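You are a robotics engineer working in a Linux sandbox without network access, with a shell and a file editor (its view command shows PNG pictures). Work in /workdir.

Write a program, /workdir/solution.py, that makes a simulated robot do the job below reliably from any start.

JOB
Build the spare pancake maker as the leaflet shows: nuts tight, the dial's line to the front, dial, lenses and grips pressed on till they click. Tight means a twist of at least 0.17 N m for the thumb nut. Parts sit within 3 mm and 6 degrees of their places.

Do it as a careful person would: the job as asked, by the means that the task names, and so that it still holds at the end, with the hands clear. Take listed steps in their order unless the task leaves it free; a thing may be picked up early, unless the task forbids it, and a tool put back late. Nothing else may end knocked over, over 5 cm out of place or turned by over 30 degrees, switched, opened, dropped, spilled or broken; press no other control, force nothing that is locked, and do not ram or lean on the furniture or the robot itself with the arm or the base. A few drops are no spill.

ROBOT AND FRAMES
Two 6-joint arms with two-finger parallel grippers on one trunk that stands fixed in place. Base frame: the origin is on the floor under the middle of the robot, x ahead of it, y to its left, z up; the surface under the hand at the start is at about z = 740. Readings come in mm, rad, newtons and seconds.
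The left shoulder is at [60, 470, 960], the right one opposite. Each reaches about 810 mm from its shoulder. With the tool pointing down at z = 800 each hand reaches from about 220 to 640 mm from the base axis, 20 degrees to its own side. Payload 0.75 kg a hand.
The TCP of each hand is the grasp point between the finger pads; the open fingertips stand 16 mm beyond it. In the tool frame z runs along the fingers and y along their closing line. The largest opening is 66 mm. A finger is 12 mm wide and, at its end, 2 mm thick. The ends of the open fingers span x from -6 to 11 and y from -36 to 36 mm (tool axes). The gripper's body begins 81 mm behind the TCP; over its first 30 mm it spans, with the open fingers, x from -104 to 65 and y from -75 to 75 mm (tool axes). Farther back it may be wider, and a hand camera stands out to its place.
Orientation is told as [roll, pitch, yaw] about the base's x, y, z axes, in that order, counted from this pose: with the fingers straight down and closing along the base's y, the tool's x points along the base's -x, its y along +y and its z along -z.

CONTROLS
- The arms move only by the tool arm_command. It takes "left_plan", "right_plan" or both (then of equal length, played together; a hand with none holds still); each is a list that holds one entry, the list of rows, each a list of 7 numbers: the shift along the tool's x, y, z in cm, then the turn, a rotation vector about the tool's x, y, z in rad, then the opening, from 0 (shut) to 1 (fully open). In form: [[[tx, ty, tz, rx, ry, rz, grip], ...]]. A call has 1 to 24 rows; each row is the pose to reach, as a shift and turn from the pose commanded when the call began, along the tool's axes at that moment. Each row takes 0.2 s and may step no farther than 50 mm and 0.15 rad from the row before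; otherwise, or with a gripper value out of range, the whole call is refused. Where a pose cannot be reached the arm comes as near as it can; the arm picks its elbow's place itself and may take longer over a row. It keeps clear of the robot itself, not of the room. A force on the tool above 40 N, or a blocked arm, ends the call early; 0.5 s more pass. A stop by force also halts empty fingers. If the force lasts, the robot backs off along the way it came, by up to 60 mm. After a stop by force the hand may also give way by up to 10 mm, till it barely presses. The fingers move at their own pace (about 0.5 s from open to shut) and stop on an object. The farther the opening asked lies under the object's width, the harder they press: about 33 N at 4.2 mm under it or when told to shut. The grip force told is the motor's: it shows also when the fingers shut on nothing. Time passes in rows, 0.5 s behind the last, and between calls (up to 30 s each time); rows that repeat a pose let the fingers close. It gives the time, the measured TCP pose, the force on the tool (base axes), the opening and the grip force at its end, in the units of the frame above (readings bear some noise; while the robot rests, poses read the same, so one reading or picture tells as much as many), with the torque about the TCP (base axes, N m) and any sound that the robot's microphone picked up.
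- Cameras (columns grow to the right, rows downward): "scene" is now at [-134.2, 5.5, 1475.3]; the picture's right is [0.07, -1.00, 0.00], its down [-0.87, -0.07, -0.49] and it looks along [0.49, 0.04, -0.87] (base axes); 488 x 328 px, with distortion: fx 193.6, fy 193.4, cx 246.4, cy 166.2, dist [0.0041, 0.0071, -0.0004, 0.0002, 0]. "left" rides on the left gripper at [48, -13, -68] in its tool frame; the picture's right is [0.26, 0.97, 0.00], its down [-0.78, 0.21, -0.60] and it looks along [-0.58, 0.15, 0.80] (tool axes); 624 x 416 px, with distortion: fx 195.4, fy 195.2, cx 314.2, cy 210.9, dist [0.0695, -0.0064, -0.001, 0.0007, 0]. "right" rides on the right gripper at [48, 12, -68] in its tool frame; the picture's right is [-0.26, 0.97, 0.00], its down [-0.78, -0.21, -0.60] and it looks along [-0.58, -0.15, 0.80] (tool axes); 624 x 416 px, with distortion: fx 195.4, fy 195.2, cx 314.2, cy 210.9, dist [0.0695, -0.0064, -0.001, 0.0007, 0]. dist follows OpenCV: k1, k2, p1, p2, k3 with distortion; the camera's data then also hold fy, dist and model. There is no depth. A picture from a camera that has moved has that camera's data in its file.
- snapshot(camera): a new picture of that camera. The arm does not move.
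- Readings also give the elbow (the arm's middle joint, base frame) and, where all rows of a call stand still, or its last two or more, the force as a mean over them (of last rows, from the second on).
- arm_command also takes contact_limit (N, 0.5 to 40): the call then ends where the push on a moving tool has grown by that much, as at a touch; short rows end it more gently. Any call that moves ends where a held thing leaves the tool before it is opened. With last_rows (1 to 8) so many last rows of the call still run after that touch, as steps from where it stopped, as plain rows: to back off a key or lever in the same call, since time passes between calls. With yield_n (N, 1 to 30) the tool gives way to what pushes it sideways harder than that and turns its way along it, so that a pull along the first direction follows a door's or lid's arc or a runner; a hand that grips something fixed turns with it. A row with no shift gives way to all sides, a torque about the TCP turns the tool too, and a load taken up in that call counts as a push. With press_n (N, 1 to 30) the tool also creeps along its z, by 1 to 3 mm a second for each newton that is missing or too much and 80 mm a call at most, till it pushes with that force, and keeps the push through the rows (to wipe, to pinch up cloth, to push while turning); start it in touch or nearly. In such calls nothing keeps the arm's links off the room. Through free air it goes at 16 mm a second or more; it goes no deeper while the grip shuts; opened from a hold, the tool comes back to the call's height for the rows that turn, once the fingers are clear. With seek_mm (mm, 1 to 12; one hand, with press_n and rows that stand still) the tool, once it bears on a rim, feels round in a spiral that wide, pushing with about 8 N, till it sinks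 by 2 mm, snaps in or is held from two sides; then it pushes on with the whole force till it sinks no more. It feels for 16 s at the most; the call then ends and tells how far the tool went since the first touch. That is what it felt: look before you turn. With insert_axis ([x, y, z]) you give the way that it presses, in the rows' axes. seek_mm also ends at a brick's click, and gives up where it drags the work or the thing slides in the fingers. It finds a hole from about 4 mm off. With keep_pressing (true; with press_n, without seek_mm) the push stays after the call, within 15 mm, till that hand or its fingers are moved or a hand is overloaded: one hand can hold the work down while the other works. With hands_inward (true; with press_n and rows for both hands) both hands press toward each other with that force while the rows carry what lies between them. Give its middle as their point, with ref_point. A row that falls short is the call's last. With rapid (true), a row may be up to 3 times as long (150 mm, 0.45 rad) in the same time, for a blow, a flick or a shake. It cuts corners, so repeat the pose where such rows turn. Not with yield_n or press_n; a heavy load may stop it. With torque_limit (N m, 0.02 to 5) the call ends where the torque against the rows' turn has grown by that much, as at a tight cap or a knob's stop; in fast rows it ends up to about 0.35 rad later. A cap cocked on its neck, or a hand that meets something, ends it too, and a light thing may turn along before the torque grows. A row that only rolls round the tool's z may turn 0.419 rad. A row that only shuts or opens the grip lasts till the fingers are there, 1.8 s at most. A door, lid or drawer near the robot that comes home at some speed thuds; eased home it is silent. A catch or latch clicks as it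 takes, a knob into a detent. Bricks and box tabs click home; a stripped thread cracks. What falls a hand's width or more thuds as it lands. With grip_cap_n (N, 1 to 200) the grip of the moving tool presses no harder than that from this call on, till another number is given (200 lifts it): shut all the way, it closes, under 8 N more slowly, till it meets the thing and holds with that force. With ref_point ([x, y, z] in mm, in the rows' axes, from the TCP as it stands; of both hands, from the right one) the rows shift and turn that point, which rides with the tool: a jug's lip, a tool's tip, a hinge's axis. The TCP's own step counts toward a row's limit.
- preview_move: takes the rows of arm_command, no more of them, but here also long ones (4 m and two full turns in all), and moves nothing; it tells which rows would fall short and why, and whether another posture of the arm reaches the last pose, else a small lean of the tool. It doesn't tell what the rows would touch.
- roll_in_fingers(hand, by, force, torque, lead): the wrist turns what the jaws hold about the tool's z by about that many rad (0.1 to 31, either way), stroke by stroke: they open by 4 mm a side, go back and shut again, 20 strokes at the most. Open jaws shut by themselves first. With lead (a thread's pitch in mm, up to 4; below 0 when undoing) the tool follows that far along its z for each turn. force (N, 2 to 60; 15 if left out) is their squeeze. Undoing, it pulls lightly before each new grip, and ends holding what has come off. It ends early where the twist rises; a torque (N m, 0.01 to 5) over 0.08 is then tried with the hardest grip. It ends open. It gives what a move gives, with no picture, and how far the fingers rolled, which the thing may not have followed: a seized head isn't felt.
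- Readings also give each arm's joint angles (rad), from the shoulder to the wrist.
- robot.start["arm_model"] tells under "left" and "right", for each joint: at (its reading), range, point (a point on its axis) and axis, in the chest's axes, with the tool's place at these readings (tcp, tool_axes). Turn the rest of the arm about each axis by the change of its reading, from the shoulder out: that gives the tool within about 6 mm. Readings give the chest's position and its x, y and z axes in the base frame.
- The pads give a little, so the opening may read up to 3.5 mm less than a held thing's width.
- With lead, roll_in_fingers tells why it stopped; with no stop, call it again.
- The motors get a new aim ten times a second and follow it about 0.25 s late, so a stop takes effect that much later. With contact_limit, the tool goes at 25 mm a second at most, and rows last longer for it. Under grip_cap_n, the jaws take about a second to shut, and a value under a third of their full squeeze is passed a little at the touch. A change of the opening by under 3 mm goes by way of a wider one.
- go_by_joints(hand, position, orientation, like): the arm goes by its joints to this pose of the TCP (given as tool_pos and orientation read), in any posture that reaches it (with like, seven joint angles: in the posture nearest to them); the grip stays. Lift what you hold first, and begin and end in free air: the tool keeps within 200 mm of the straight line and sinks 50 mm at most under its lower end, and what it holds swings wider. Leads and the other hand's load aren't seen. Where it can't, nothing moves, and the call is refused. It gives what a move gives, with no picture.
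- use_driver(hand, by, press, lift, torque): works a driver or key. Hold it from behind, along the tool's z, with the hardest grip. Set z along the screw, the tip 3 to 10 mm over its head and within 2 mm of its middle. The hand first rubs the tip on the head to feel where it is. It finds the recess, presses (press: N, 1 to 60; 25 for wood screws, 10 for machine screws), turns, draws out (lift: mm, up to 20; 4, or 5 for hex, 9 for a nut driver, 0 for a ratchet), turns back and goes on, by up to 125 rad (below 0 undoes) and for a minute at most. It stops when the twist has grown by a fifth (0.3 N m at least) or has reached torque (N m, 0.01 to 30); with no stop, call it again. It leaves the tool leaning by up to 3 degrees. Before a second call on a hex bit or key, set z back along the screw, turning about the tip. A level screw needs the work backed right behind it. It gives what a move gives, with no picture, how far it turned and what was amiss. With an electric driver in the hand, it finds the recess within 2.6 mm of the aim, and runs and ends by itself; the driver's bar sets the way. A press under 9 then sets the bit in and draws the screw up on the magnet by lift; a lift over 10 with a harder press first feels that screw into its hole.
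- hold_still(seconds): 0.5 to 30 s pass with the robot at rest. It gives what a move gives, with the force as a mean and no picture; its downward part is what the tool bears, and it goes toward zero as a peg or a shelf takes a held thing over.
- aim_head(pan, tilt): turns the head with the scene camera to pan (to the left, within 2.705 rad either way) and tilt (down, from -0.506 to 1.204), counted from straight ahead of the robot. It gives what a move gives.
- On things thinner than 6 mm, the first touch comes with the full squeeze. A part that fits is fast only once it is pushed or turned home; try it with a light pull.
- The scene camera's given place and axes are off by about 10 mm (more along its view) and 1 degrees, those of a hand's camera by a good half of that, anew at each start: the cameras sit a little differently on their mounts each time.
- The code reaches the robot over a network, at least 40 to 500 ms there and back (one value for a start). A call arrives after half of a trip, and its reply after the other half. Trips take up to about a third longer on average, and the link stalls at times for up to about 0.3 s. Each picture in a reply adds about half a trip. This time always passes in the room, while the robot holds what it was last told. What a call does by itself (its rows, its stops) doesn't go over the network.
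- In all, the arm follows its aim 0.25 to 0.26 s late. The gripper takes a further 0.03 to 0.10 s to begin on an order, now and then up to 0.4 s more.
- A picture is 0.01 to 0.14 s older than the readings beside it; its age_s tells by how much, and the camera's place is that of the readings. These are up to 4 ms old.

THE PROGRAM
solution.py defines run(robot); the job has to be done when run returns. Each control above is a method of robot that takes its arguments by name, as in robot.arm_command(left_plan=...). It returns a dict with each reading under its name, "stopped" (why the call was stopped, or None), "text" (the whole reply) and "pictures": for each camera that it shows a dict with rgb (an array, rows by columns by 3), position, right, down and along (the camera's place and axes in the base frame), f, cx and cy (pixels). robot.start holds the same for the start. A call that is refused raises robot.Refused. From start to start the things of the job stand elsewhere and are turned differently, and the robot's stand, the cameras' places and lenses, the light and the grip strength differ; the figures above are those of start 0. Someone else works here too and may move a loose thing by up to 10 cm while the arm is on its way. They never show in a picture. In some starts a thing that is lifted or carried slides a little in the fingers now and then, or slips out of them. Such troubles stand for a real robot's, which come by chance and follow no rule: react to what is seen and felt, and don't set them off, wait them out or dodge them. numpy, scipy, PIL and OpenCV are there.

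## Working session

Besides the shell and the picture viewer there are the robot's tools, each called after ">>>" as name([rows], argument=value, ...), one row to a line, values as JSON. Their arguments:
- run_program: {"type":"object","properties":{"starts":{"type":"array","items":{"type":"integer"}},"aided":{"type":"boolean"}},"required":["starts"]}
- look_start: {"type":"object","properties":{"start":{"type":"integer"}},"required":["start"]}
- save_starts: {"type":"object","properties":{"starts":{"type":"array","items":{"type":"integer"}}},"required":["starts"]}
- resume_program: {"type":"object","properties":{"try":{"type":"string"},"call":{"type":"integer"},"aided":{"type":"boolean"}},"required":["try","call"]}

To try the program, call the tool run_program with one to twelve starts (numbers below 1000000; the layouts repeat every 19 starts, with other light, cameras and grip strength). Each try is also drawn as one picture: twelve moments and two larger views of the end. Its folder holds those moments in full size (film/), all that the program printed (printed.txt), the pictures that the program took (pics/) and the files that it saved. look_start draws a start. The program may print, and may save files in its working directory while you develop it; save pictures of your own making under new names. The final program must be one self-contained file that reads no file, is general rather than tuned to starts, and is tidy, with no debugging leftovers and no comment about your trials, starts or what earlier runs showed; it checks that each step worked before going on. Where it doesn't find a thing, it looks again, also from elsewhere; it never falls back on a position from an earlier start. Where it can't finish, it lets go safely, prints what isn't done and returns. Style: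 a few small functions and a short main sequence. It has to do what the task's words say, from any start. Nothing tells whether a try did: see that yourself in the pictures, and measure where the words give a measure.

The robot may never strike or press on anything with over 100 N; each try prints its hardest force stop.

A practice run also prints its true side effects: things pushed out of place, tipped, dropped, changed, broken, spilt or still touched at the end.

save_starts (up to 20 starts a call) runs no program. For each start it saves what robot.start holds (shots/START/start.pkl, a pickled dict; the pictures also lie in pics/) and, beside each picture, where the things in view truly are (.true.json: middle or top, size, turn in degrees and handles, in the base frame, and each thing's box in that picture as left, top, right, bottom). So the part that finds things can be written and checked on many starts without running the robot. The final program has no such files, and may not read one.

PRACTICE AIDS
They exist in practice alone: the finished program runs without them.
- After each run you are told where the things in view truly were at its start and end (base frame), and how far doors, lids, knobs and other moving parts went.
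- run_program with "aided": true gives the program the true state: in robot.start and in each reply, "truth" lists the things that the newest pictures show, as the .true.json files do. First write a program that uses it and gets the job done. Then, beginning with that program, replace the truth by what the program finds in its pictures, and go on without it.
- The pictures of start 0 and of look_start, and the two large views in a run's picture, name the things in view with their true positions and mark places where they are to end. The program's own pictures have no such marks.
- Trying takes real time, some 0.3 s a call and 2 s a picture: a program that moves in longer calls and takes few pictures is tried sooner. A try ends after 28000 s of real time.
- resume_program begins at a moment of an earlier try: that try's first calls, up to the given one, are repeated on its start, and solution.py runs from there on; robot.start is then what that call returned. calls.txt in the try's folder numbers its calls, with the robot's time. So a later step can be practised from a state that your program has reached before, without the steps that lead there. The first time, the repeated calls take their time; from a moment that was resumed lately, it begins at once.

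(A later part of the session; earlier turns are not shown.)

```bash
cd /workdir && cat src/d_vision.py src/e_arm.py src/f_world.py
```

```text
# ---------------------------------------------------------------- matching models to a picture

LEEWAY = (0.9, 0.9, 0.5, 0.002, 0.002, 0.004)


class View:
    """A picture with its lens. Points and poses are given in the camera's frame."""

    def __init__(self, picture, hidden=None):
        self.rgb = cv2.GaussianBlur(picture["rgb"].astype(np.float32), (0, 0), 0.6)
        self.focal = np.array([picture["f"], picture["fy"]])
        self.centre = np.array([picture["cx"], picture["cy"]])
        self.distortion = np.array(picture["dist"], float)
        self.told = pose(picture["position"], np.array([picture[k] for k in ("right", "down", "along")]).T)
        self.told[:3, :3] = turn(turn_vector(self.told))
        self.hidden = np.zeros(self.rgb.shape[:2], bool) if hidden is None else hidden

    def project(self, points):
        flat = np.clip(points[..., :2] / np.maximum(points[..., 2:], 1.0), -2.2, 2.2)
        x, y = flat[..., 0], flat[..., 1]
        k1, k2, p1, p2, k3 = self.distortion
        r = x * x + y * y
        gain = 1 + r * (k1 + r * (k2 + r * k3))
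        bent = np.stack([x * gain + 2 * p1 * x * y + p2 * (r + 2 * x * x),
                         y * gain + p1 * (r + 2 * y * y) + 2 * p2 * x * y], -1)
        return bent * self.focal + self.centre

    def rays(self, pixels):
        wanted = np.asarray(pixels, float)
        rays = np.concatenate([(wanted - self.centre) / self.focal, np.ones_like(wanted[..., :1])], -1)
        for _ in range(12):
            rays[..., :2] += 0.8 * (wanted - self.project(rays)) / self.focal
        return rays

    def shows(self, points, margin=3):
        pixels = np.rint(self.project(points)).astype(int)
        limit = np.array(self.hidden.shape[::-1]) - 1
        inside = ((pixels >= margin) & (pixels <= limit - margin)).all(-1) & (points[..., 2] > 15)
        pixels = np.clip(pixels, 0, limit)
        return inside & ~self.hidden[pixels[..., 1], pixels[..., 0]]

    def colours(self, pixels, image=None):
        return cv2.remap(self.rgb if image is None else image, pixels.astype(np.float32), None, cv2.INTER_LINEAR,
                         borderMode=cv2.BORDER_REPLICATE)


class Outline:
    """The visible edges of a body, each with the steps in colour to expect across it, with either side in shadow."""

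    def __init__(self, view, solids, frame, others=()):
        edges = np.vstack([solid.edges(inverse(frame)[:3, 3]) for solid in solids])
        index = np.flatnonzero(view.shows(carry(frame, edges[:, :3])))
        points, tangents = carry(frame, edges[index, :3]), edges[index, 3:] @ frame[:3, :3].T
        across = np.cross(points, tangents)
        aside = unit(across) * norm(points)[:, None] * 0.003
        bodies = [(solids, frame), *others]
        hits = first_hit(bodies, np.zeros(3), np.vstack([points, points + aside, points - aside]))
        depth, colour, face = (np.split(values, 3) for values in hits)
        step = colour[1] - colour[2]
        shiny = np.isnan(step).any(1)
        keep = (depth[0] > 1 - 0.5 / norm(points)) & (norm(across) > 0.3 * norm(points))
        keep &= (face[1] != face[2]) & (shiny | (norm(np.nan_to_num(step)) > 30))
        self.view, self.index, self.points, self.shiny = view, index[keep], edges[index[keep], :3], shiny[keep]
        self.steps = unit(np.nan_to_num([a * colour[1][keep] - b * colour[2][keep] for a, b in ((1, 1), (1, 2), (2, 1))]))
        self.slack = np.maximum(0.9, 0.55 * view.focal[0] / norm(points[keep]))
        pixels = view.project(points[keep])
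        self.tangent = unit(view.project(points[keep] + 0.1 * tangents[keep]) - pixels)
        self.normal = self.tangent[:, ::-1] * (-1, 1)
        self.normal *= np.sign(((view.project((points + aside)[keep]) - pixels) * self.normal).sum(1))[:, None]

    def pixels(self, frame):
        return self.view.project(carry(frame, self.points))

    def motion(self, frame):
        """How the edge pixels move with the six small steps of the body: edges x 2 x 6."""
        sizes = np.array([0.01] * 3 + [1e-4] * 3)
        moved = np.stack([self.pixels(nudged(frame, step)) for step in np.diag(sizes)], -1)
        return (moved - self.pixels(frame)[..., None]) / sizes

    def response(self, change, some=slice(None)):
        """How well changes in colour (edges x places x 3) agree with the expected steps."""
        along = (change @ self.steps[:, some].transpose(1, 2, 0).astype(np.float32)).max(-1)
        return np.where(self.shiny[some, None], 0.8 * norm(change), along)

    def match(self, frame, reach):
        """For each edge point: how far along its normal the picture's edge lies, and how clear it is (0 to 1)."""
        offsets = np.arange(-reach - 1.5, reach + 1.6, 0.5)
        spots = self.pixels(frame)[:, None] + offsets[:, None] * self.normal[:, None]
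        profile = sum(self.view.colours(spots + k * self.tangent[:, None]) for k in (-1, 0, 1)) / 3
        strength, offsets = self.response(profile[:, 2:] - profile[:, :-2]), offsets[1:-1]
        before, middle, after = strength[:, :-2], strength[:, 1:-1], strength[:, 2:]
        peaks = np.where((middle >= before) & (middle > after) & (middle > 0), middle, 0)
        best = (np.sqrt(peaks) * np.exp(-0.5 * (offsets[1:-1] / reach) ** 2)).argmax(1)
        a, b, c, peak = (values[np.arange(len(best)), best] for values in (before, middle, after, peaks))
        fine = np.clip(0.5 * (a - c) / np.minimum(a - 2 * b + c, -1e-6), -1, 1)
        light = profile.mean((1, 2))
        return offsets[1:-1][best] + 0.5 * fine, np.clip((peak - 3) / (2 + 0.08 * light), 0, 1)

    def likely_steps(self, frame, spread, count):
        """The best few of many poses drawn from the covariance, as steps from the frame."""
        steps = np.random.default_rng(0).multivariate_normal(np.zeros(6), 1.5 * spread, 3000)
        steps[0] = 0
        some = np.unique(np.linspace(0, len(self.points) - 1, 160).astype(int))
        shifts = self.motion(frame)[some] @ steps.T
        blur = np.clip(shifts.std(2).mean() / 6, 0.8, 2.5)
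        soft = cv2.GaussianBlur(self.view.rgb, (0, 0), blur)
        spots, normal = self.pixels(frame)[some, None] + shifts.transpose(0, 2, 1), self.normal[some, None] * blur
        change = self.view.colours(spots + normal, soft) - self.view.colours(spots - normal, soft)
        order, chosen = np.argsort(-np.tanh(self.response(change, some) / 50).sum(0)), []
        for k in order[:200]:
            if len(chosen) < count and all(np.abs(shifts[..., k] - shifts[..., j]).mean() > blur for j in chosen):
                chosen.append(k)
        return steps[chosen]


@dataclass
class Fit:
    frame: np.ndarray
    information: np.ndarray
    quality: float
    edges: int


def refine(view, solids, start, expected, spread, others):
    """Pulls the model's edges onto the picture's, held near the expected pose by the covariance."""
    frame, stiffness, information, quality = start, np.linalg.inv(spread), np.zeros((6, 6)), 0.0
    for number, reach in enumerate((4, 3, 2.5, 2, 1.5, 1.5)):
        if number in (0, 3):
            outline = Outline(view, solids, frame, others)
        if len(outline.points) < 10:
            return Fit(frame, np.zeros((6, 6)), 0.0, 0)
        offset, clear = outline.match(frame, reach)
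        slope = (outline.motion(frame) * outline.normal[..., None]).sum(1)
        step, drift = np.zeros(6), step_between(expected, frame)
        for _ in range(4):
            weight = clear / (1 + ((offset - slope @ step) / (0.35 * reach)) ** 2) ** 2
            weight *= 4 / (1 + len(weight) / 100)
            information = (slope.T * weight) @ slope
            step = np.linalg.solve(information + stiffness, slope.T @ (weight * offset) - stiffness @ drift)
        frame = nudged(frame, step)
        quality = np.mean(np.sqrt(clear) * np.exp(-((offset - slope @ step) / outline.slack) ** 2))
    return Fit(frame, information, quality, len(outline.points))


def fit(view, solids, expected, spread, others=(), tries=3):
    """Finds a body in the picture, given its expected pose and the covariance of that pose.
    It is sought a little more widely than that, so that a wrong belief does not confirm itself."""
    outline, wide = Outline(view, solids, expected, others), spread + np.diag(np.square(LEEWAY))
    if len(outline.points) < 10:
        return Fit(expected, np.zeros((6, 6)), 0.0, 0)
    fits = [refine(view, solids, nudged(expected, step), expected, wide, others)
            for step in outline.likely_steps(expected, wide, tries)]
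    best = max(fits, key=lambda found: found.quality)
    pull = (best.information + np.linalg.inv(wide)) @ step_between(expected, best.frame)
    best.frame = nudged(expected, np.linalg.solve(best.information + np.linalg.inv(spread), pull))
    return best



# ---------------------------------------------------------------- the arm: kinematics and motion

SHOULDERS = {"left": np.array([60.0, 470.0, 960.0]), "right": np.array([60.0, -470.0, 960.0])}
UPPER_ARM, FOREARM, WRIST_TO_TOOL = np.array([60.0, 0.0, 300.0]), 299.7, 199.7
LOWEST = np.array([-2.9, -1.7, 0.42, -2.0, 0.35, -2.95])
HIGHEST = np.array([2.9, 1.15, 2.9, 2.0, 2.1, 2.95])
STIFFNESS = np.array([43, 265, 227, 10, 37, 10.4]) * 1000
SCATTER = np.array([3.0, 1.5, 3.0, 3.0, 3.0, 3.0]) / 1000
MIRROR = {"left": np.array([-1, 1, 1, -1, 1, -1]), "right": np.ones(6)}
DOWN = np.diag([-1.0, 1.0, -1.0])
FULL_OPENING = 66.0


def about_y(angle):
    return turn((0, angle, 0))


def about_z(angle):
    return turn((0, 0, angle))


def tool_pose(side, joints):
    upper = about_z(joints[0]) @ about_y(joints[1])
    fore = upper @ about_y(joints[2])
    tool = fore @ about_z(joints[3]) @ about_y(joints[4]) @ about_z(joints[5])
    return pose(SHOULDERS[side] + upper @ UPPER_ARM + fore[:, 2] * FOREARM + tool[:, 2] * WRIST_TO_TOOL, tool)


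def joint_angles(side, tools):
    """The elbow-up postures for one or many tool poses. Beyond the reach the elbow comes out straight."""
    wrist = tools[..., :3, 3] - tools[..., :3, 2] * WRIST_TO_TOOL - SHOULDERS[side]
    upper, crank = norm(UPPER_ARM), math.atan2(UPPER_ARM[0], UPPER_ARM[2])
    bend = np.arccos(np.clip((norm(wrist) ** 2 - upper ** 2 - FOREARM ** 2) / (2 * upper * FOREARM), -1, 1))
    swing = np.arctan2(wrist[..., 1], wrist[..., 0])
    lift = np.arctan2(norm(wrist[..., :2]), wrist[..., 2])
    lift -= np.arctan2(FOREARM * np.sin(bend), upper + FOREARM * np.cos(bend))
    across = np.stack([-np.sin(swing), np.cos(swing), 0 * swing], -1)
    along = np.sin(lift + bend)[..., None] * np.cross(across, UP) + np.cos(lift + bend)[..., None] * UP
    hand = np.stack([np.cross(across, along), across, along], -2) @ tools[..., :3, :3]
    return np.stack([swing, lift - crank, bend + crank, np.arctan2(hand[..., 1, 2], hand[..., 0, 2]),
                     np.arccos(np.clip(hand[..., 2, 2], -1, 1)), np.arctan2(hand[..., 2, 1], -hand[..., 2, 0])], -1)


def jacobian(side, joints, point):
    """How a point of the tool shifts, and how the tool turns, with each joint; in the base's axes."""
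    tool, moved = tool_pose(side, joints), [tool_pose(side, joints + step) for step in 1e-5 * np.eye(6)]
    return np.array([np.r_[carry(other, point) - carry(tool, point), turn_vector(other[:3, :3] @ tool[:3, :3].T)]
                     for other in moved]).T / 1e-5


def wrist_reach(joints):
    return 60 * math.cos(joints[1]) + 300 * math.sin(joints[1]) + 300 * math.sin(joints[1] + joints[2])


def own_sag(joints):
    """How far the command must lead each joint to bear the arm's weight."""
    return np.array([0, -4e-5 * wrist_reach(joints), -0.011 * math.sin(joints[1] + joints[2]), 0, 0, 0])


def friction(joints):
    """How far the command must lead each joint to move it."""
    return np.array([5.0, 3.5 + 0.019 * wrist_reach(joints), 6.0, 0.5, 1.0, 2.0]) / 1000


def hand_pose(side, place, yaw, lean=0.0):
    """Fingers down, turned by yaw, their tips leaning away from the shoulder."""
    outward = unit(np.r_[np.asarray(place, float)[:2] - SHOULDERS[side][:2], 0])
    return pose(place, turn(lean * np.cross(outward, UP)) @ about_z(yaw) @ DOWN)


class Arm:
    """One arm in terms of its joint readings. The joints are soft, so each command leads its posture."""

    def __init__(self, robot, side):
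        self.robot, self.side, self.grip, self.heard = robot, side, 1.0, ""
        self.note(robot.start)
        self.aim, self.aim_known, self.weight, self.weight_at = self.joints, False, 0.0, np.zeros(3)
        self.bias, self.bias_doubt = np.zeros(6), np.full(6, 0.005 ** 2)

    def note(self, reply):
        """Takes in a reply. The joint readings are coarse, so they are blended with the tool's pose."""
        self.opening, self.heard = reply[self.side + "_opening"], self.heard + reply["text"].partition("heard:")[2]
        self.twist = reply[self.side + "_wrist_torque"][2]
        joints = np.delete(reply[self.side + "_joint angles"], 2) * MIRROR[self.side]
        tool, slopes = tool_pose(self.side, joints), jacobian(self.side, joints, np.zeros(3))
        spin = Rotation.from_euler("xyz", reply[self.side + "_orientation"]).as_matrix() @ DOWN @ tool[:3, :3].T
        miss = np.r_[reply[self.side + "_tool_pos"] - tool[:3, 3], turn_vector(spin)]
        self.joints = joints + slopes.T @ np.linalg.solve(slopes @ slopes.T + np.diag([300 ** 2] * 3 + [4] * 3), miss)

    def row(self, command):
        step = step_between(tool_pose(self.side, self.aim), tool_pose(self.side, command))
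        return [*(step / (10, 10, 10, 1, 1, 1)).tolist(), self.grip]

    def jump(self, joints):
        """Goes to a command in free air. Afterwards the commanded pose is known, whatever it was before."""
        tool, like = tool_pose(self.side, joints), np.insert(joints * MIRROR[self.side], 2, 0.0)
        spin = Rotation.from_matrix(tool[:3, :3] @ DOWN).as_euler("xyz")
        self.note(self.robot.go_by_joints(hand=self.side, position=tool[:3, 3].tolist(), orientation=spin.tolist(),
                                          like=like.tolist()))
        self.aim, self.aim_known = joints, True

    def give(self, joints, force, point):
        """How far the command must lead the joints for a point of the tool to push with that force."""
        return jacobian(self.side, joints, point)[:3].T @ force / STIFFNESS

    def balanced(self, joints):
        """The command that holds a posture."""
        load = self.give(joints, UP * self.weight, self.weight_at) if self.weight else 0
        return joints + own_sag(joints) + self.bias + load

    def course(self, legs):
        """The commands for legs, each a list of postures and a pace, and those for coming to rest."""
        course, last = [], self.joints
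        for postures, pace in legs:
            commands = []
            for posture in postures:
                self.driven = np.abs(posture - last) > 0.0005
                lead = np.sign(posture - last) * friction(posture) * self.driven
                commands, last = commands + [self.balanced(last) + lead, self.balanced(posture) + lead], posture
            course += [(commands, pace), *dwell(commands[-1], 1)]
        self.bias_doubt += (0.01 * min(norm(last - self.joints), 0.5)) ** 2 + 0.0005 ** 2
        return course + [course[-1], ([self.balanced(last)], 1)]

    def learn_sag(self, wanted):
        gain = self.bias_doubt / (self.bias_doubt + SCATTER ** 2) * self.driven
        self.bias += gain * np.clip(wanted - self.joints, -0.02, 0.02)
        self.bias_doubt *= 1 - gain

    def press(self, force, point):
        """Pushes a point of the tool down for a moment."""
        lead = self.give(self.joints, -UP * force, point)
        pushed = self.balanced(self.joints) + lead + np.tanh(lead / 0.001) * friction(self.joints)
        play({self: [([pushed], 0.15), *dwell(pushed, 2)]})

    def roll(self, angle, pace=2.9, **options):
        """Turns the last joint alone."""
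        parts = int(abs(angle) / 3) + 1
        for _ in range(parts):
            rolled = self.aim + (0, 0, 0, 0, 0, angle / parts)
            play({self: [([rolled], pace), *dwell(rolled, 2)]}, **options)

    def shut(self, force=200):
        self.grip = 0.0
        play({self: dwell(self.aim, 4)}, grip_cap_n=force)


def dwell(command, rows):
    return [([command], 1)] * rows


def resampled(points, count, clock=None):
    clock = range(len(points)) if clock is None else clock
    return list(np.transpose([np.interp(np.linspace(0, clock[-1], count), clock, column) for column in np.transpose(points)]))


def rows_needed(side, commands):
    """How many rows each step between commands takes at full pace."""
    tools = [tool_pose(side, joints) for joints in commands]
    steps = np.array([step_between(a, b) for a, b in zip(tools, tools[1:])])
    return np.maximum(norm(steps[:, :3]) / 44, norm(steps[:, 3:]) / 0.135) + 1e-6


def play(courses, **options):
    """Plays each arm's course, a list of legs with their commands and pace, so that the arms keep in step."""
    commands = {arm: [arm.aim] for arm in courses}
    for legs in zip(*courses.values()):
        fine = {arm: resampled([commands[arm][-1], *np.clip(corners, LOWEST - 0.07, HIGHEST + 0.07)], 4 * len(corners) + 1)
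                for arm, (corners, _) in zip(courses, legs)}
        clock = np.r_[0, np.cumsum(np.max([rows_needed(arm.side, own) for arm, own in fine.items()], 0)) / legs[0][1]]
        for arm, own in fine.items():
            commands[arm] += resampled(own, int(clock[-1]) + 2, clock)[1:]
    for first in range(1, len(next(iter(commands.values()))), 24):
        plans = {arm.side + "_plan": [[arm.row(command) for command in own[first:first + 24]]] for arm, own in commands.items()}
        reply = next(iter(commands)).robot.arm_command(**plans, **options)
        halt = reply["stopped"] or ("out of reach" in reply["text"] and "out of reach")
        for arm, own in commands.items():
            arm.note(reply)
            arm.aim, arm.aim_known = (arm.joints, False) if halt else (own[:first + 24][-1], arm.aim_known)
        if halt:
            raise Halt(f"an arm halted: {halt}")



# ---------------------------------------------------------------- what is known: one Kalman filter over arms and parts

class Belief:
    """One Gaussian over the small errors of several estimates."""

    def __init__(self):
        self.covariance, self.estimates = np.zeros((0, 0)), []

    def add(self, value, sigmas):
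        estimate = Estimate(value, np.arange(6) + len(self.covariance))
        self.estimates.append(estimate)
        self.covariance = np.pad(self.covariance, (0, 6))
        self.blur(estimate, sigmas)
        return estimate

    def forget(self, estimate):
        kept = np.delete(np.arange(len(self.covariance)), estimate.slots)
        self.covariance = self.covariance[np.ix_(kept, kept)]
        self.estimates.remove(estimate)
        for number, other in enumerate(self.estimates):
            other.slots = np.arange(6) + 6 * number

    def scale(self, estimate, matrix):
        """Maps the error of an estimate by a matrix."""
        self.covariance[estimate.slots] = matrix @ self.covariance[estimate.slots]
        self.covariance[:, estimate.slots] = self.covariance[:, estimate.slots] @ matrix.T

    def blur(self, estimate, sigmas, keep=1.0, axes=np.eye(6)):
        """Keeps a share of what is known about an estimate and adds new doubt along the axes."""
        self.scale(estimate, keep * np.eye(6))
        self.covariance[np.ix_(estimate.slots, estimate.slots)] += axes * np.square(sigmas) @ axes.T

    def predict(self, function, estimates):
        """A pose that depends on some estimates, and its covariance with all errors and with itself."""
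        expected, slopes = function(), np.zeros((6, len(self.covariance)))
        for estimate in estimates:
            value = estimate.value
            for slot, step in zip(estimate.slots, 1e-4 * np.eye(6)):
                estimate.move(step)
                slopes[:, slot] = step_between(expected, function()) / 1e-4
                estimate.value = value
        cross = self.covariance @ slopes.T
        return expected, cross, slopes @ cross + np.diag([1e-4] * 3 + [1e-8] * 3)

    def learn(self, prediction, found):
        expected, cross, spread = prediction
        gain = cross @ np.linalg.inv(spread)
        correction = gain @ step_between(expected, found.frame)
        for estimate in self.estimates:
            estimate.move(correction[estimate.slots])
        left = np.linalg.inv(np.linalg.inv(spread) + found.information)
        self.covariance -= gain @ (spread - left) @ gain.T


@dataclass(eq=False)
class Estimate:
    """A pose, or six numbers."""
    value: np.ndarray
    slots: np.ndarray

    def move(self, step):
        self.value = nudged(self.value, step) if self.value.ndim == 2 else self.value + step


def finger_mask(view, mount, opening):
    mask = np.zeros(view.hidden.shape, np.uint8)
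    mask[-80:] = 1
    for side, points in itertools.product(SIDES, (WEDGE + KNUCKLE[:1], KNUCKLE)):
        pixels = view.project(carry(inverse(mount), on_finger(points, side, opening)))
        cv2.fillConvexPoly(mask, cv2.convexHull(np.rint(pixels).astype(np.int32)), 1)
    return cv2.dilate(mask, np.ones((7, 7), np.uint8)) > 0
```

```bash
cd /workdir && cat src/g_hand.py src/j_find.py
```

```text
# ---------------------------------------------------------------- a hand with its camera, and the parts that it sees

WOBBLE = np.array([1.8, 1.8, 1.0, 0.005, 0.005, 0.002])
SHOVE = np.array([1.0, 1.0, 0.0, 0.0, 0.0, 0.012])
PINCH = np.array([0.0, 0.0, 10.0])


@dataclass(eq=False)
class Part:
    """A part whose place is known relative to its carrier: the table (None), a hand or the housing.
    Its home is where it was last picked up, and its step is the one that has built it in."""
    kind: str
    place: Estimate
    carrier: object = None
    home: np.ndarray = None
    step: object = None
    tight: bool = False
    lost: bool = False

    def frame(self):
        return self.carrier.frame() @ self.place.value if self.carrier else self.place.value

    def estimates(self):
        return [self.place] + (self.carrier.estimates() if self.carrier else [])


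class Holder:
    """One hand, or both together, moving in terms of true poses."""
    hands, held = (), None

    def move(self, *legs, learn=True):
        """Goes along legs, each a list of postures and a pace, and comes to rest."""
        legs = [(np.reshape(postures, (-1, len(self.hands), 6)), pace) for postures, pace in legs]
        play({hand: hand.course([(postures[:, k], pace) for postures, pace in legs]) for k, hand in enumerate(self.hands)})
        for hand, wanted in zip(self.hands, legs[-1][0][-1]) if learn else ():
            hand.learn_sag(wanted)

    def straight(self, start, end):
        """Postures along the straight line between two poses."""
        way = step_between(start, end)
        count = int(norm(way[:3]) / 25 + norm(way[3:]) / 0.2) + 2
        return [self.posture(frame) for frame in between(start, end, count)[1:]]

    def rise(self, height, pace=0.3):
        self.move((self.straight(self.frame(), shifted(self.frame(), UP * height)), pace))
        for hand in self.hands:
            if not hand.aim_known:
                hand.jump(hand.aim)

    def relax(self):
        """Stops pushing."""
        play({hand: [([hand.balanced(hand.joints)], 0.3)] for hand in self.hands})

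    def set_opening(self, width):
        for hand in self.hands:
            hand.grip = float(np.clip(width / FULL_OPENING, 0, 1))
        play({hand: dwell(hand.aim, 4) for hand in self.hands})

    def miss(self, tool, point):
        """How far a point of the tool, and its heading, are from where they would be at that pose."""
        here = self.frame()
        return np.r_[carry(tool, point) - carry(here, point), turn_vector(tool[:3, :3] @ here[:3, :3].T)]

    def settle(self, tool, point=PINCH, within=1.0, tries=4):
        """Steps to a pose till the point is within so many mm."""
        lever = max(radius_of(self.held.kind) if self.held else 0, 40)
        for _ in range(tries):
            miss = self.miss(tool, point)
            if norm(miss[:2]) < within and abs(miss[2]) < max(within, 1) and norm(miss[3:] * (40, 40, lever)) < max(within, 1):
                break
            self.move(([self.toward(tool, point)], 0.35))

    def tap(self, tool, point, depth):
        """Goes down through a pose and that much farther."""
        self.move(([self.toward(tool, point, depth)], 0.15), learn=False)

    def look(self):
        for hand in self.hands:
            hand.take_picture()


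class Hand(Arm, Holder):
    """An arm that knows how wrong its readings are."""
    slide, slide_at = np.array([1.0, 0.15, 1.0, 0.008, 0.04, 0.015]), pose(PINCH)

    def __init__(self, robot, side, belief):
        super().__init__(robot, side)
        self.hands, self.belief, self.looked_from, self.view, self.cast = [self], belief, self.joints, None, None
        mount = inverse(tool_pose(side, self.joints)) @ View(robot.start["pictures"][side]).told
        self.offsets = belief.add(np.zeros(6), [0.04] * 6)
        self.stand = belief.add(np.eye(4), (3, 2, 2, 0, 0, 0))
        self.wobble = belief.add(np.zeros(6), WOBBLE)
        self.mount = belief.add(mount, (4, 4, 7, 0.007, 0.007, 0.007))

    def frame(self, joints=None):
        joints = self.joints if joints is None else joints
        return nudged(self.stand.value @ tool_pose(self.side, joints + self.offsets.value), self.wobble.value)

    def camera(self):
        return self.frame() @ self.mount.value

    def estimates(self):
        return [self.offsets, self.stand, self.wobble]

    def posture(self, tools):
        bare = inverse(self.stand.value) @ tools @ inverse(nudged(np.eye(4), self.wobble.value))
        return joint_angles(self.side, bare) - self.offsets.value

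    def way_to(self, tool):
        return [self.frame(joints) for joints in np.linspace(self.joints, self.posture(tool), 10)]

    def toward(self, tool, point, depth=0.0):
        """The posture for a pose nearby. Small errors of the sticky waist and elbow are made up for by the wrist.
        The depth beyond the pose is left to the shoulder alone, so that the tool passes the pose exactly."""
        change = self.posture(tool) - self.joints
        slopes = jacobian(self.side, self.joints + self.offsets.value, point)
        if np.abs(change).max() < 0.04:
            change[[0, 2]] *= np.abs(change[[0, 2]]) > (0.004, 0.007)
            free = [1, 3, 4, 5]
            left = self.miss(tool, point) - slopes[:, [0, 2]] @ change[[0, 2]]
            change[free] = np.linalg.solve(slopes[np.ix_([0, 1, 2, 5], free)], left[[0, 1, 2, 5]])
        change[1] -= depth / slopes[2, 1]
        return self.joints + change

    def take_picture(self):
        self.view = View(self.robot.snapshot(camera=self.side)["pictures"][self.side])
        self.view.hidden = finger_mask(self.view, self.mount.value, self.opening)
        keep = 0.98 * math.exp(-norm(self.joints - self.looked_from) / 0.5)
        self.belief.blur(self.wobble, WOBBLE * math.sqrt(1 - keep ** 2), keep)
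        self.wobble.value, self.looked_from = self.wobble.value * keep, self.joints


class Pair(Holder):
    """Both hands on one part. Their frame lies midway between the pinches, with x from one to the other."""
    slide, slide_at = np.array([0.5, 0.5, 0.6, 0.02, 0.005, 0.005]), np.eye(4)

    def __init__(self, hands):
        self.hands, self.ups = hands, [hand.frame()[2, :3] for hand in hands]
        self.tools = [inverse(self.frame()) @ hand.frame() for hand in hands]

    def frame(self):
        frames = [hand.frame() for hand in self.hands]
        first, second = (carry(frame, PINCH) for frame in frames)
        along = unit(second - first)
        across = unit(np.cross(sum(frame[:3, :3] @ up for frame, up in zip(frames, self.ups)), along))
        return pose((first + second) / 2, np.c_[along, across, np.cross(along, across)])

    def estimates(self):
        return [estimate for hand in self.hands for estimate in hand.estimates()]

    def posture(self, frame):
        return [hand.posture(frame @ tool) for hand, tool in zip(self.hands, self.tools)]

    def way_to(self, frame):
        return between(self.frame(), frame, 10)

    def toward(self, frame, point, depth=0.0):
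        return [hand.toward(frame @ tool, PINCH, depth) for hand, tool in zip(self.hands, self.tools)]


class Bench:
    """Both hands and all the parts."""

    def __init__(self, robot):
        self.robot, self.belief, self.parts, self.table_edges = robot, Belief(), [], None
        self.hands = [Hand(robot, side, self.belief) for side in SHOULDERS]

    def add(self, kind, frame, sigmas):
        self.parts.append(Part(kind, self.belief.add(frame, sigmas)))
        return self.parts[-1]

    def forget(self, part):
        for other in [other for other in self.parts if other.carrier is part]:
            self.forget(other)
        self.parts.remove(part)
        self.belief.forget(part.place)

    def spin(self, part, angle):
        """Takes a part to be turned by that angle from how it was thought to be."""
        part.place.value = part.place.value @ upright(0, 0, 0, angle)
        self.belief.scale(part.place, adjoint(upright(0, 0, 0, -angle)))
        self.belief.blur(part.place, (0.5, 0.5, 0, 0, 0, 0.1))

    def inside_table(self, points):
        return -(points[..., :2] @ self.table_edges[:, :2].T + self.table_edges[:, 2]).max(-1)

    def named(self, kind):
        return next(part for part in self.parts if part.kind == kind)

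    def loose(self, kind):
        return [part for part in self.parts if part.kind == kind and not part.step]

    def built_in(self, step):
        return next((part for part in self.parts if part.step is step), None)

    def hand_over(self, part, carrier, frame, sigmas):
        """From now on the part, which is at that pose, moves with the carrier."""
        part.carrier, part.place.value = carrier, inverse(carrier.frame()) @ frame if carrier else frame
        self.belief.blur(part.place, sigmas, 0)

    def leave_rest(self, part):
        """The rest that a part has lain on stays where it is."""
        for rest in [rest for rest in self.parts if rest.carrier is part]:
            self.hand_over(rest, None, rest.frame(), SHOVE)

    def loosen(self, part, scale):
        """Allows for a part's having slid in the fingers or on what it stands on."""
        if isinstance(part.carrier, Holder):
            axes = adjoint(inverse(part.place.value) @ part.carrier.slide_at)
            self.belief.blur(part.place, part.carrier.slide * scale, axes=axes)
        else:
            self.belief.blur(part.place, SHOVE * scale)

    def predict(self, hand, part):
        return self.belief.predict(lambda: inverse(hand.camera()) @ part.frame(),
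                                   {hand.mount, *hand.estimates(), *part.estimates()})

    def match(self, hand, part, tries=3):
        prediction = self.predict(hand, part)
        others = [(MODELS[other.kind], inverse(hand.camera()) @ other.frame()) for other in self.parts
                  if other is not part and norm(other.frame()[:2, 3] - part.frame()[:2, 3]) < 200]
        return prediction, fit(hand.view, MODELS[part.kind], prediction[0], prediction[2], others, tries)

    def see(self, hand, part, tries=3, surprise=math.inf):
        """Matches a part to the hand's last picture and learns from it. Returns whether it was there."""
        prediction, found = self.match(hand, part, tries)
        step = step_between(prediction[0], found.frame)
        if found.quality < 0.5 or step @ np.linalg.solve(prediction[2], step) > surprise:
            return False
        self.belief.learn(prediction, found)
        part.lost = False
        return True

    def track(self, holder, part):
        """Sees a part, or the hot plate on it, allowing more and more for its having moved."""
        shown = [part] + [other for other in self.parts if other.carrier is part and other.kind == "plate"]
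        for scale, surprise in ((0, 25), (2, math.inf), (6, math.inf)):
            self.loosen(part, scale)
            if any([self.see(hand, one, 4, surprise) for hand in holder.hands for one in shown]):
                return
        (part.carrier if part.step else part).lost = True
        raise Trouble(f"the {part.kind} is not where it was")

    def see_fingers(self, hand):
        """Learns how the camera sits on the hand from the open fingers in its last picture."""
        hand.view.hidden[:] = False
        prediction = self.belief.predict(lambda: inverse(hand.mount.value), [hand.mount])
        found = fit(hand.view, MODELS["fingers"], prediction[0], prediction[2], tries=6)
        found.information /= 4
        self.belief.learn(prediction, found)
        hand.view.hidden = finger_mask(hand.view, hand.mount.value, hand.opening)
        return found.quality


# ---------------------------------------------------------------- finding the parts by their colours

CELL = 2.5
FLOOR = np.stack(np.meshgrid(np.arange(150, 800, CELL), np.arange(-700, 700, CELL), TABLE, indexing="ij"), -1)[:, :, 0]
LARGEST_FIRST = ["housing", "plate", "shield", "element", "cover", "thermostat", "insulator", "grip", "dial", "fuse",
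                 "nut", "red lens", "green lens"]


def tones(rgb):
    """Brightness, red against blue, and green against both."""
    red, green, blue = np.moveaxis(np.log(np.asarray(rgb, np.float32) + 8), -1, 0)
    return np.stack([(red + green + blue) / 3, red - blue, green - (red + blue) / 2], -1)


def contrast(seen):
    return np.nan_to_num((seen - tones(BLUE)) / (0.4, 0.15, 0.15)).astype(np.float32)


def likeness(seen, colours):
    wanted = tones(np.nan_to_num(colours, nan=180))
    vivid = norm(wanted[..., 1:] - tones(BLUE)[1:])[..., None]
    return np.exp(-0.5 * (((seen - wanted) / ((0.45, 0.07, 0.06) + vivid * (0, 0.22, 0.2))) ** 2).sum(-1))


class Sight:
    """A hand's last picture in tones, corrected so that the table has its own, to be read at points in the room."""

    def __init__(self, hand):
        self.hand, self.view, self.image = hand, hand.view, tones(hand.view.rgb)
        if hand.cast is None:
            seen = self.at(FLOOR[50:-50:3, 100:-100:3]).reshape(-1, 3)
            seen = seen[seen[:, 1] <= np.nanmedian(seen[:, 1])]
            hand.cast = np.median(seen, 0) - tones(BLUE)
        self.image -= hand.cast

    def at(self, points):
        """The tones where the points show; not a number where they do not."""
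        points = carry(inverse(self.hand.camera()), points)
        return np.where(self.view.shows(points)[..., None], self.view.colours(self.view.project(points), self.image), np.nan)

    def candidates(self, kind, level):
        """Places at that height over the table that show about the right patch of colour, the best first."""
        colour, height, kernel = patch_of(kind)
        places = FLOOR + UP * level
        score = cv2.filter2D(np.nan_to_num(likeness(self.at(places + UP * height), colour)), -1, kernel)
        peaks = (score >= cv2.dilate(score, np.ones((len(kernel) // 2,) * 2))) & (score > 0.2)
        return places[peaks][np.argsort(-score[peaks])]

    def best_pose(self, kind, frame, slack, count, company=()):
        """Draws a part, with the (kind, pose in its frame) in its company, turned in so many ways, and shifts each
        drawing over the picture by up to slack cells. Returns how much contrast the best one explains, and its pose."""
        eye, cell = self.hand.camera()[:3, 3], (radius_of(kind) + height_of(kind) / 2 + 6) / 28
        span = np.arange(-28 - slack, 29 + slack) * cell
        points = np.stack(np.meshgrid(span, span, height_of(kind) / 2, indexing="ij"), -1)[:, :, 0] + frame[:3, 3]
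        seen, rays = contrast(self.at(points)), points[slack:slack + 57, slack:slack + 57].reshape(-1, 3) - eye
        blur, results = norm(frame[:3, 3] - eye) / self.view.focal[0] / cell, []
        for turned in frame @ turns(count)[:max(count // HOLDS[kind].symmetry, 1)]:
            bodies = [(MODELS[kind], turned)] + [(MODELS[name], turned @ place) for name, place in company]
            colour = np.nan_to_num(first_hit(bodies, eye, rays)[1], nan=180).reshape(57, 57, 3)
            drawn = contrast(tones(cv2.GaussianBlur(colour, (0, 0), blur)))
            gains = 2 * cv2.matchTemplate(seen, drawn, cv2.TM_CCORR) - (drawn ** 2).sum()
            x, y = np.unravel_index(gains.argmax(), gains.shape)
            near = cv2.dilate(norm(drawn), np.ones((9, 9))) > 0.5
            share = gains.max() / ((seen[x:x + 57, y:y + 57][near] ** 2).sum() + 1)
            results.append((gains.max(), share, shifted(turned, (cell * (x - slack), cell * (y - slack), 0))))
        return max(results, key=lambda result: result[0])[1:]

    def shows(self, kind, frame):
        """The share of a part that would show, if it is near enough to be made out."""
        points = carry(inverse(self.hand.camera()) @ frame, relief(kind)[::3])
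        return self.view.shows(points).mean() * (norm(points.mean(0)) < 400 + 2.5 * radius_of(kind))

    def bare_table(self):
        """Points on the table where nothing stands."""
        blue = (likeness(self.at(FLOOR), BLUE) > 0.5) & (norm(FLOOR - self.hand.camera()[:3, 3]) < 500)
        return FLOOR[cv2.morphologyEx(blue.astype(np.uint8), cv2.MORPH_OPEN, np.ones((9, 9))) > 0]


def company_of(bench, part):
    return [(other.kind, other.place.value) for other in bench.parts if other.carrier is part]


@functools.cache
def patch_of(kind):
    """A part's main colour, how high that lies, and a filter that answers to it however the part is turned."""
    points = relief(kind)
    colours = np.nan_to_num(first_hit([(MODELS[kind], np.eye(4))], 1e5 * UP, points - 1e5 * UP)[1], nan=180)
    colour = np.median(colours, 0)
    points = points[(colours == colour).all(1)]
    rings = np.arange(0, 1.1 * np.percentile(norm(points[:, :2]), 80) + 14, CELL)
    share = np.minimum(np.histogram(norm(points[:, :2]), rings)[0] * 4 / (math.pi * np.diff(rings ** 2)), 1)
    radius = np.hypot(*np.meshgrid(*[np.r_[-rings[:0:-1], rings]] * 2))
    kernel = np.interp(radius, rings[1:] - CELL / 2, share)
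    centred = (kernel - kernel[radius <= rings[-1]].mean()) * (radius <= rings[-1])
    return colour, np.median(points[:, 2]), centred / (centred * kernel).sum()


def missing(bench):
    wanted = Counter(["housing"] + [step.kind for step in LEAFLET])
    return wanted - Counter(part.kind for part in bench.parts if not part.lost)


def orient(bench, sight, part):
    """Checks how a part is turned, which its edges alone do not settle."""
    angle = yaw_of(sight.best_pose(part.kind, part.frame(), 0, 48, company_of(bench, part))[1]) - yaw_of(part.frame())
    if abs(wrap(angle, 2 * math.pi / HOLDS[part.kind].symmetry)) > 0.14:
        before = bench.match(sight.hand, part)[1].quality
        bench.spin(part, angle)
        if bench.match(sight.hand, part)[1].quality < before:
            bench.spin(part, -angle)
        bench.see(sight.hand, part)


def confirm(bench, hand, part, frame):
    """Takes a part to be at a pose where its colours show. Returns whether its edges show there too."""
    bench.hand_over(part, None, frame, (100, 100, 0.3, 0.002, 0.002, 0.1))
    prediction = bench.predict(hand, part)
    line_of_sight = unit(inverse(prediction[0])[:3, 3])
    across = (np.eye(3) - np.outer(line_of_sight, line_of_sight)) / (2 + radius_of(part.kind) / 15) ** 2
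    bench.belief.learn(prediction, Fit(prediction[0], np.pad(across, (0, 3)), 0, 0))
    return bench.see(hand, part, 5)


def adopt(bench, sight, kind, frame, company):
    """Takes on a new part if it can be confirmed."""
    part = bench.add(kind, frame, np.zeros(6))
    for name, place in company:
        bench.add(name, place, np.zeros(6)).carrier = part
    if not under(bench, part) and confirm(bench, sight.hand, part, frame):
        orient(bench, sight, part)
    else:
        bench.forget(part)


def discover(bench, sight, kind, level=0.0, company=()):
    """Looks for parts of a kind where the known parts do not explain the picture."""
    eye, found = sight.hand.camera()[:3, 3], []

    def explained(place):
        rays = place + [(*polar(radius_of(kind) / 2, angle), patch_of(kind)[1]) for angle in range(0, 360, 45)] - eye
        known = [(MODELS[part.kind], part.frame()) for part in bench.parts if (part.kind, kind) != ("rest", "element")]
        return (first_hit(known, eye, rays)[2] > 0).mean() > 0.3
    for place in sight.candidates(kind, level):
        if len(found) < 5 and sight.shows(kind, pose(place)) > 0.6 and not explained(place):
            found.append(sight.best_pose(kind, pose(place), 8, 24, company))
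    for score, frame in sorted(found, key=lambda pair: -pair[0]):
        if score > 0.3 and missing(bench)[kind] and sight.shows(kind, frame) > 0.85 and not explained(frame[:3, 3]):
            adopt(bench, sight, kind, frame, company)


def discover_element(bench, sight, kind):
    """The element lies on its rest at first. Once it has left that, it may also lie on the table."""
    level, taken = height_of("rest"), bench.loose("rest")
    discover(bench, sight, kind, level, [] if taken else [("rest", pose(-UP * level))])
    if taken and missing(bench)[kind]:
        discover(bench, sight, kind)


def find_again(bench, sight, housing):
    """Looks for the housing, with all that is built into it, round where it was."""
    before = housing.frame()
    score, frame = sight.best_pose("housing", before, 16, 48, company_of(bench, housing))
    if score > 0.3 and sight.shows("housing", frame) > 0.6 and not confirm(bench, sight.hand, housing, frame):
        bench.hand_over(housing, None, before, 20 * SHOVE)


def scan(bench, hand):
    """Matches the known parts to the hand's last picture, and looks in it for those that are missing.
    What was taken for a small part on the table, but belongs to a big one, is forgotten."""
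    sight = Sight(hand)
    for kind in LARGEST_FIRST:
        for part in bench.loose(kind):
            if part.lost:
                find_again(bench, sight, part)
            elif sight.shows(kind, part.frame()) > 0.5:
                bench.see(hand, part, 4, 40)
    for kind in LARGEST_FIRST * (not any(part.lost for part in bench.parts)):
        for part in bench.loose(kind):
            if not part.carrier and under(bench, part):
                bench.forget(part)
        if missing(bench)[kind]:
            (discover_element if kind == "element" else discover)(bench, sight, kind)
    return sight
```

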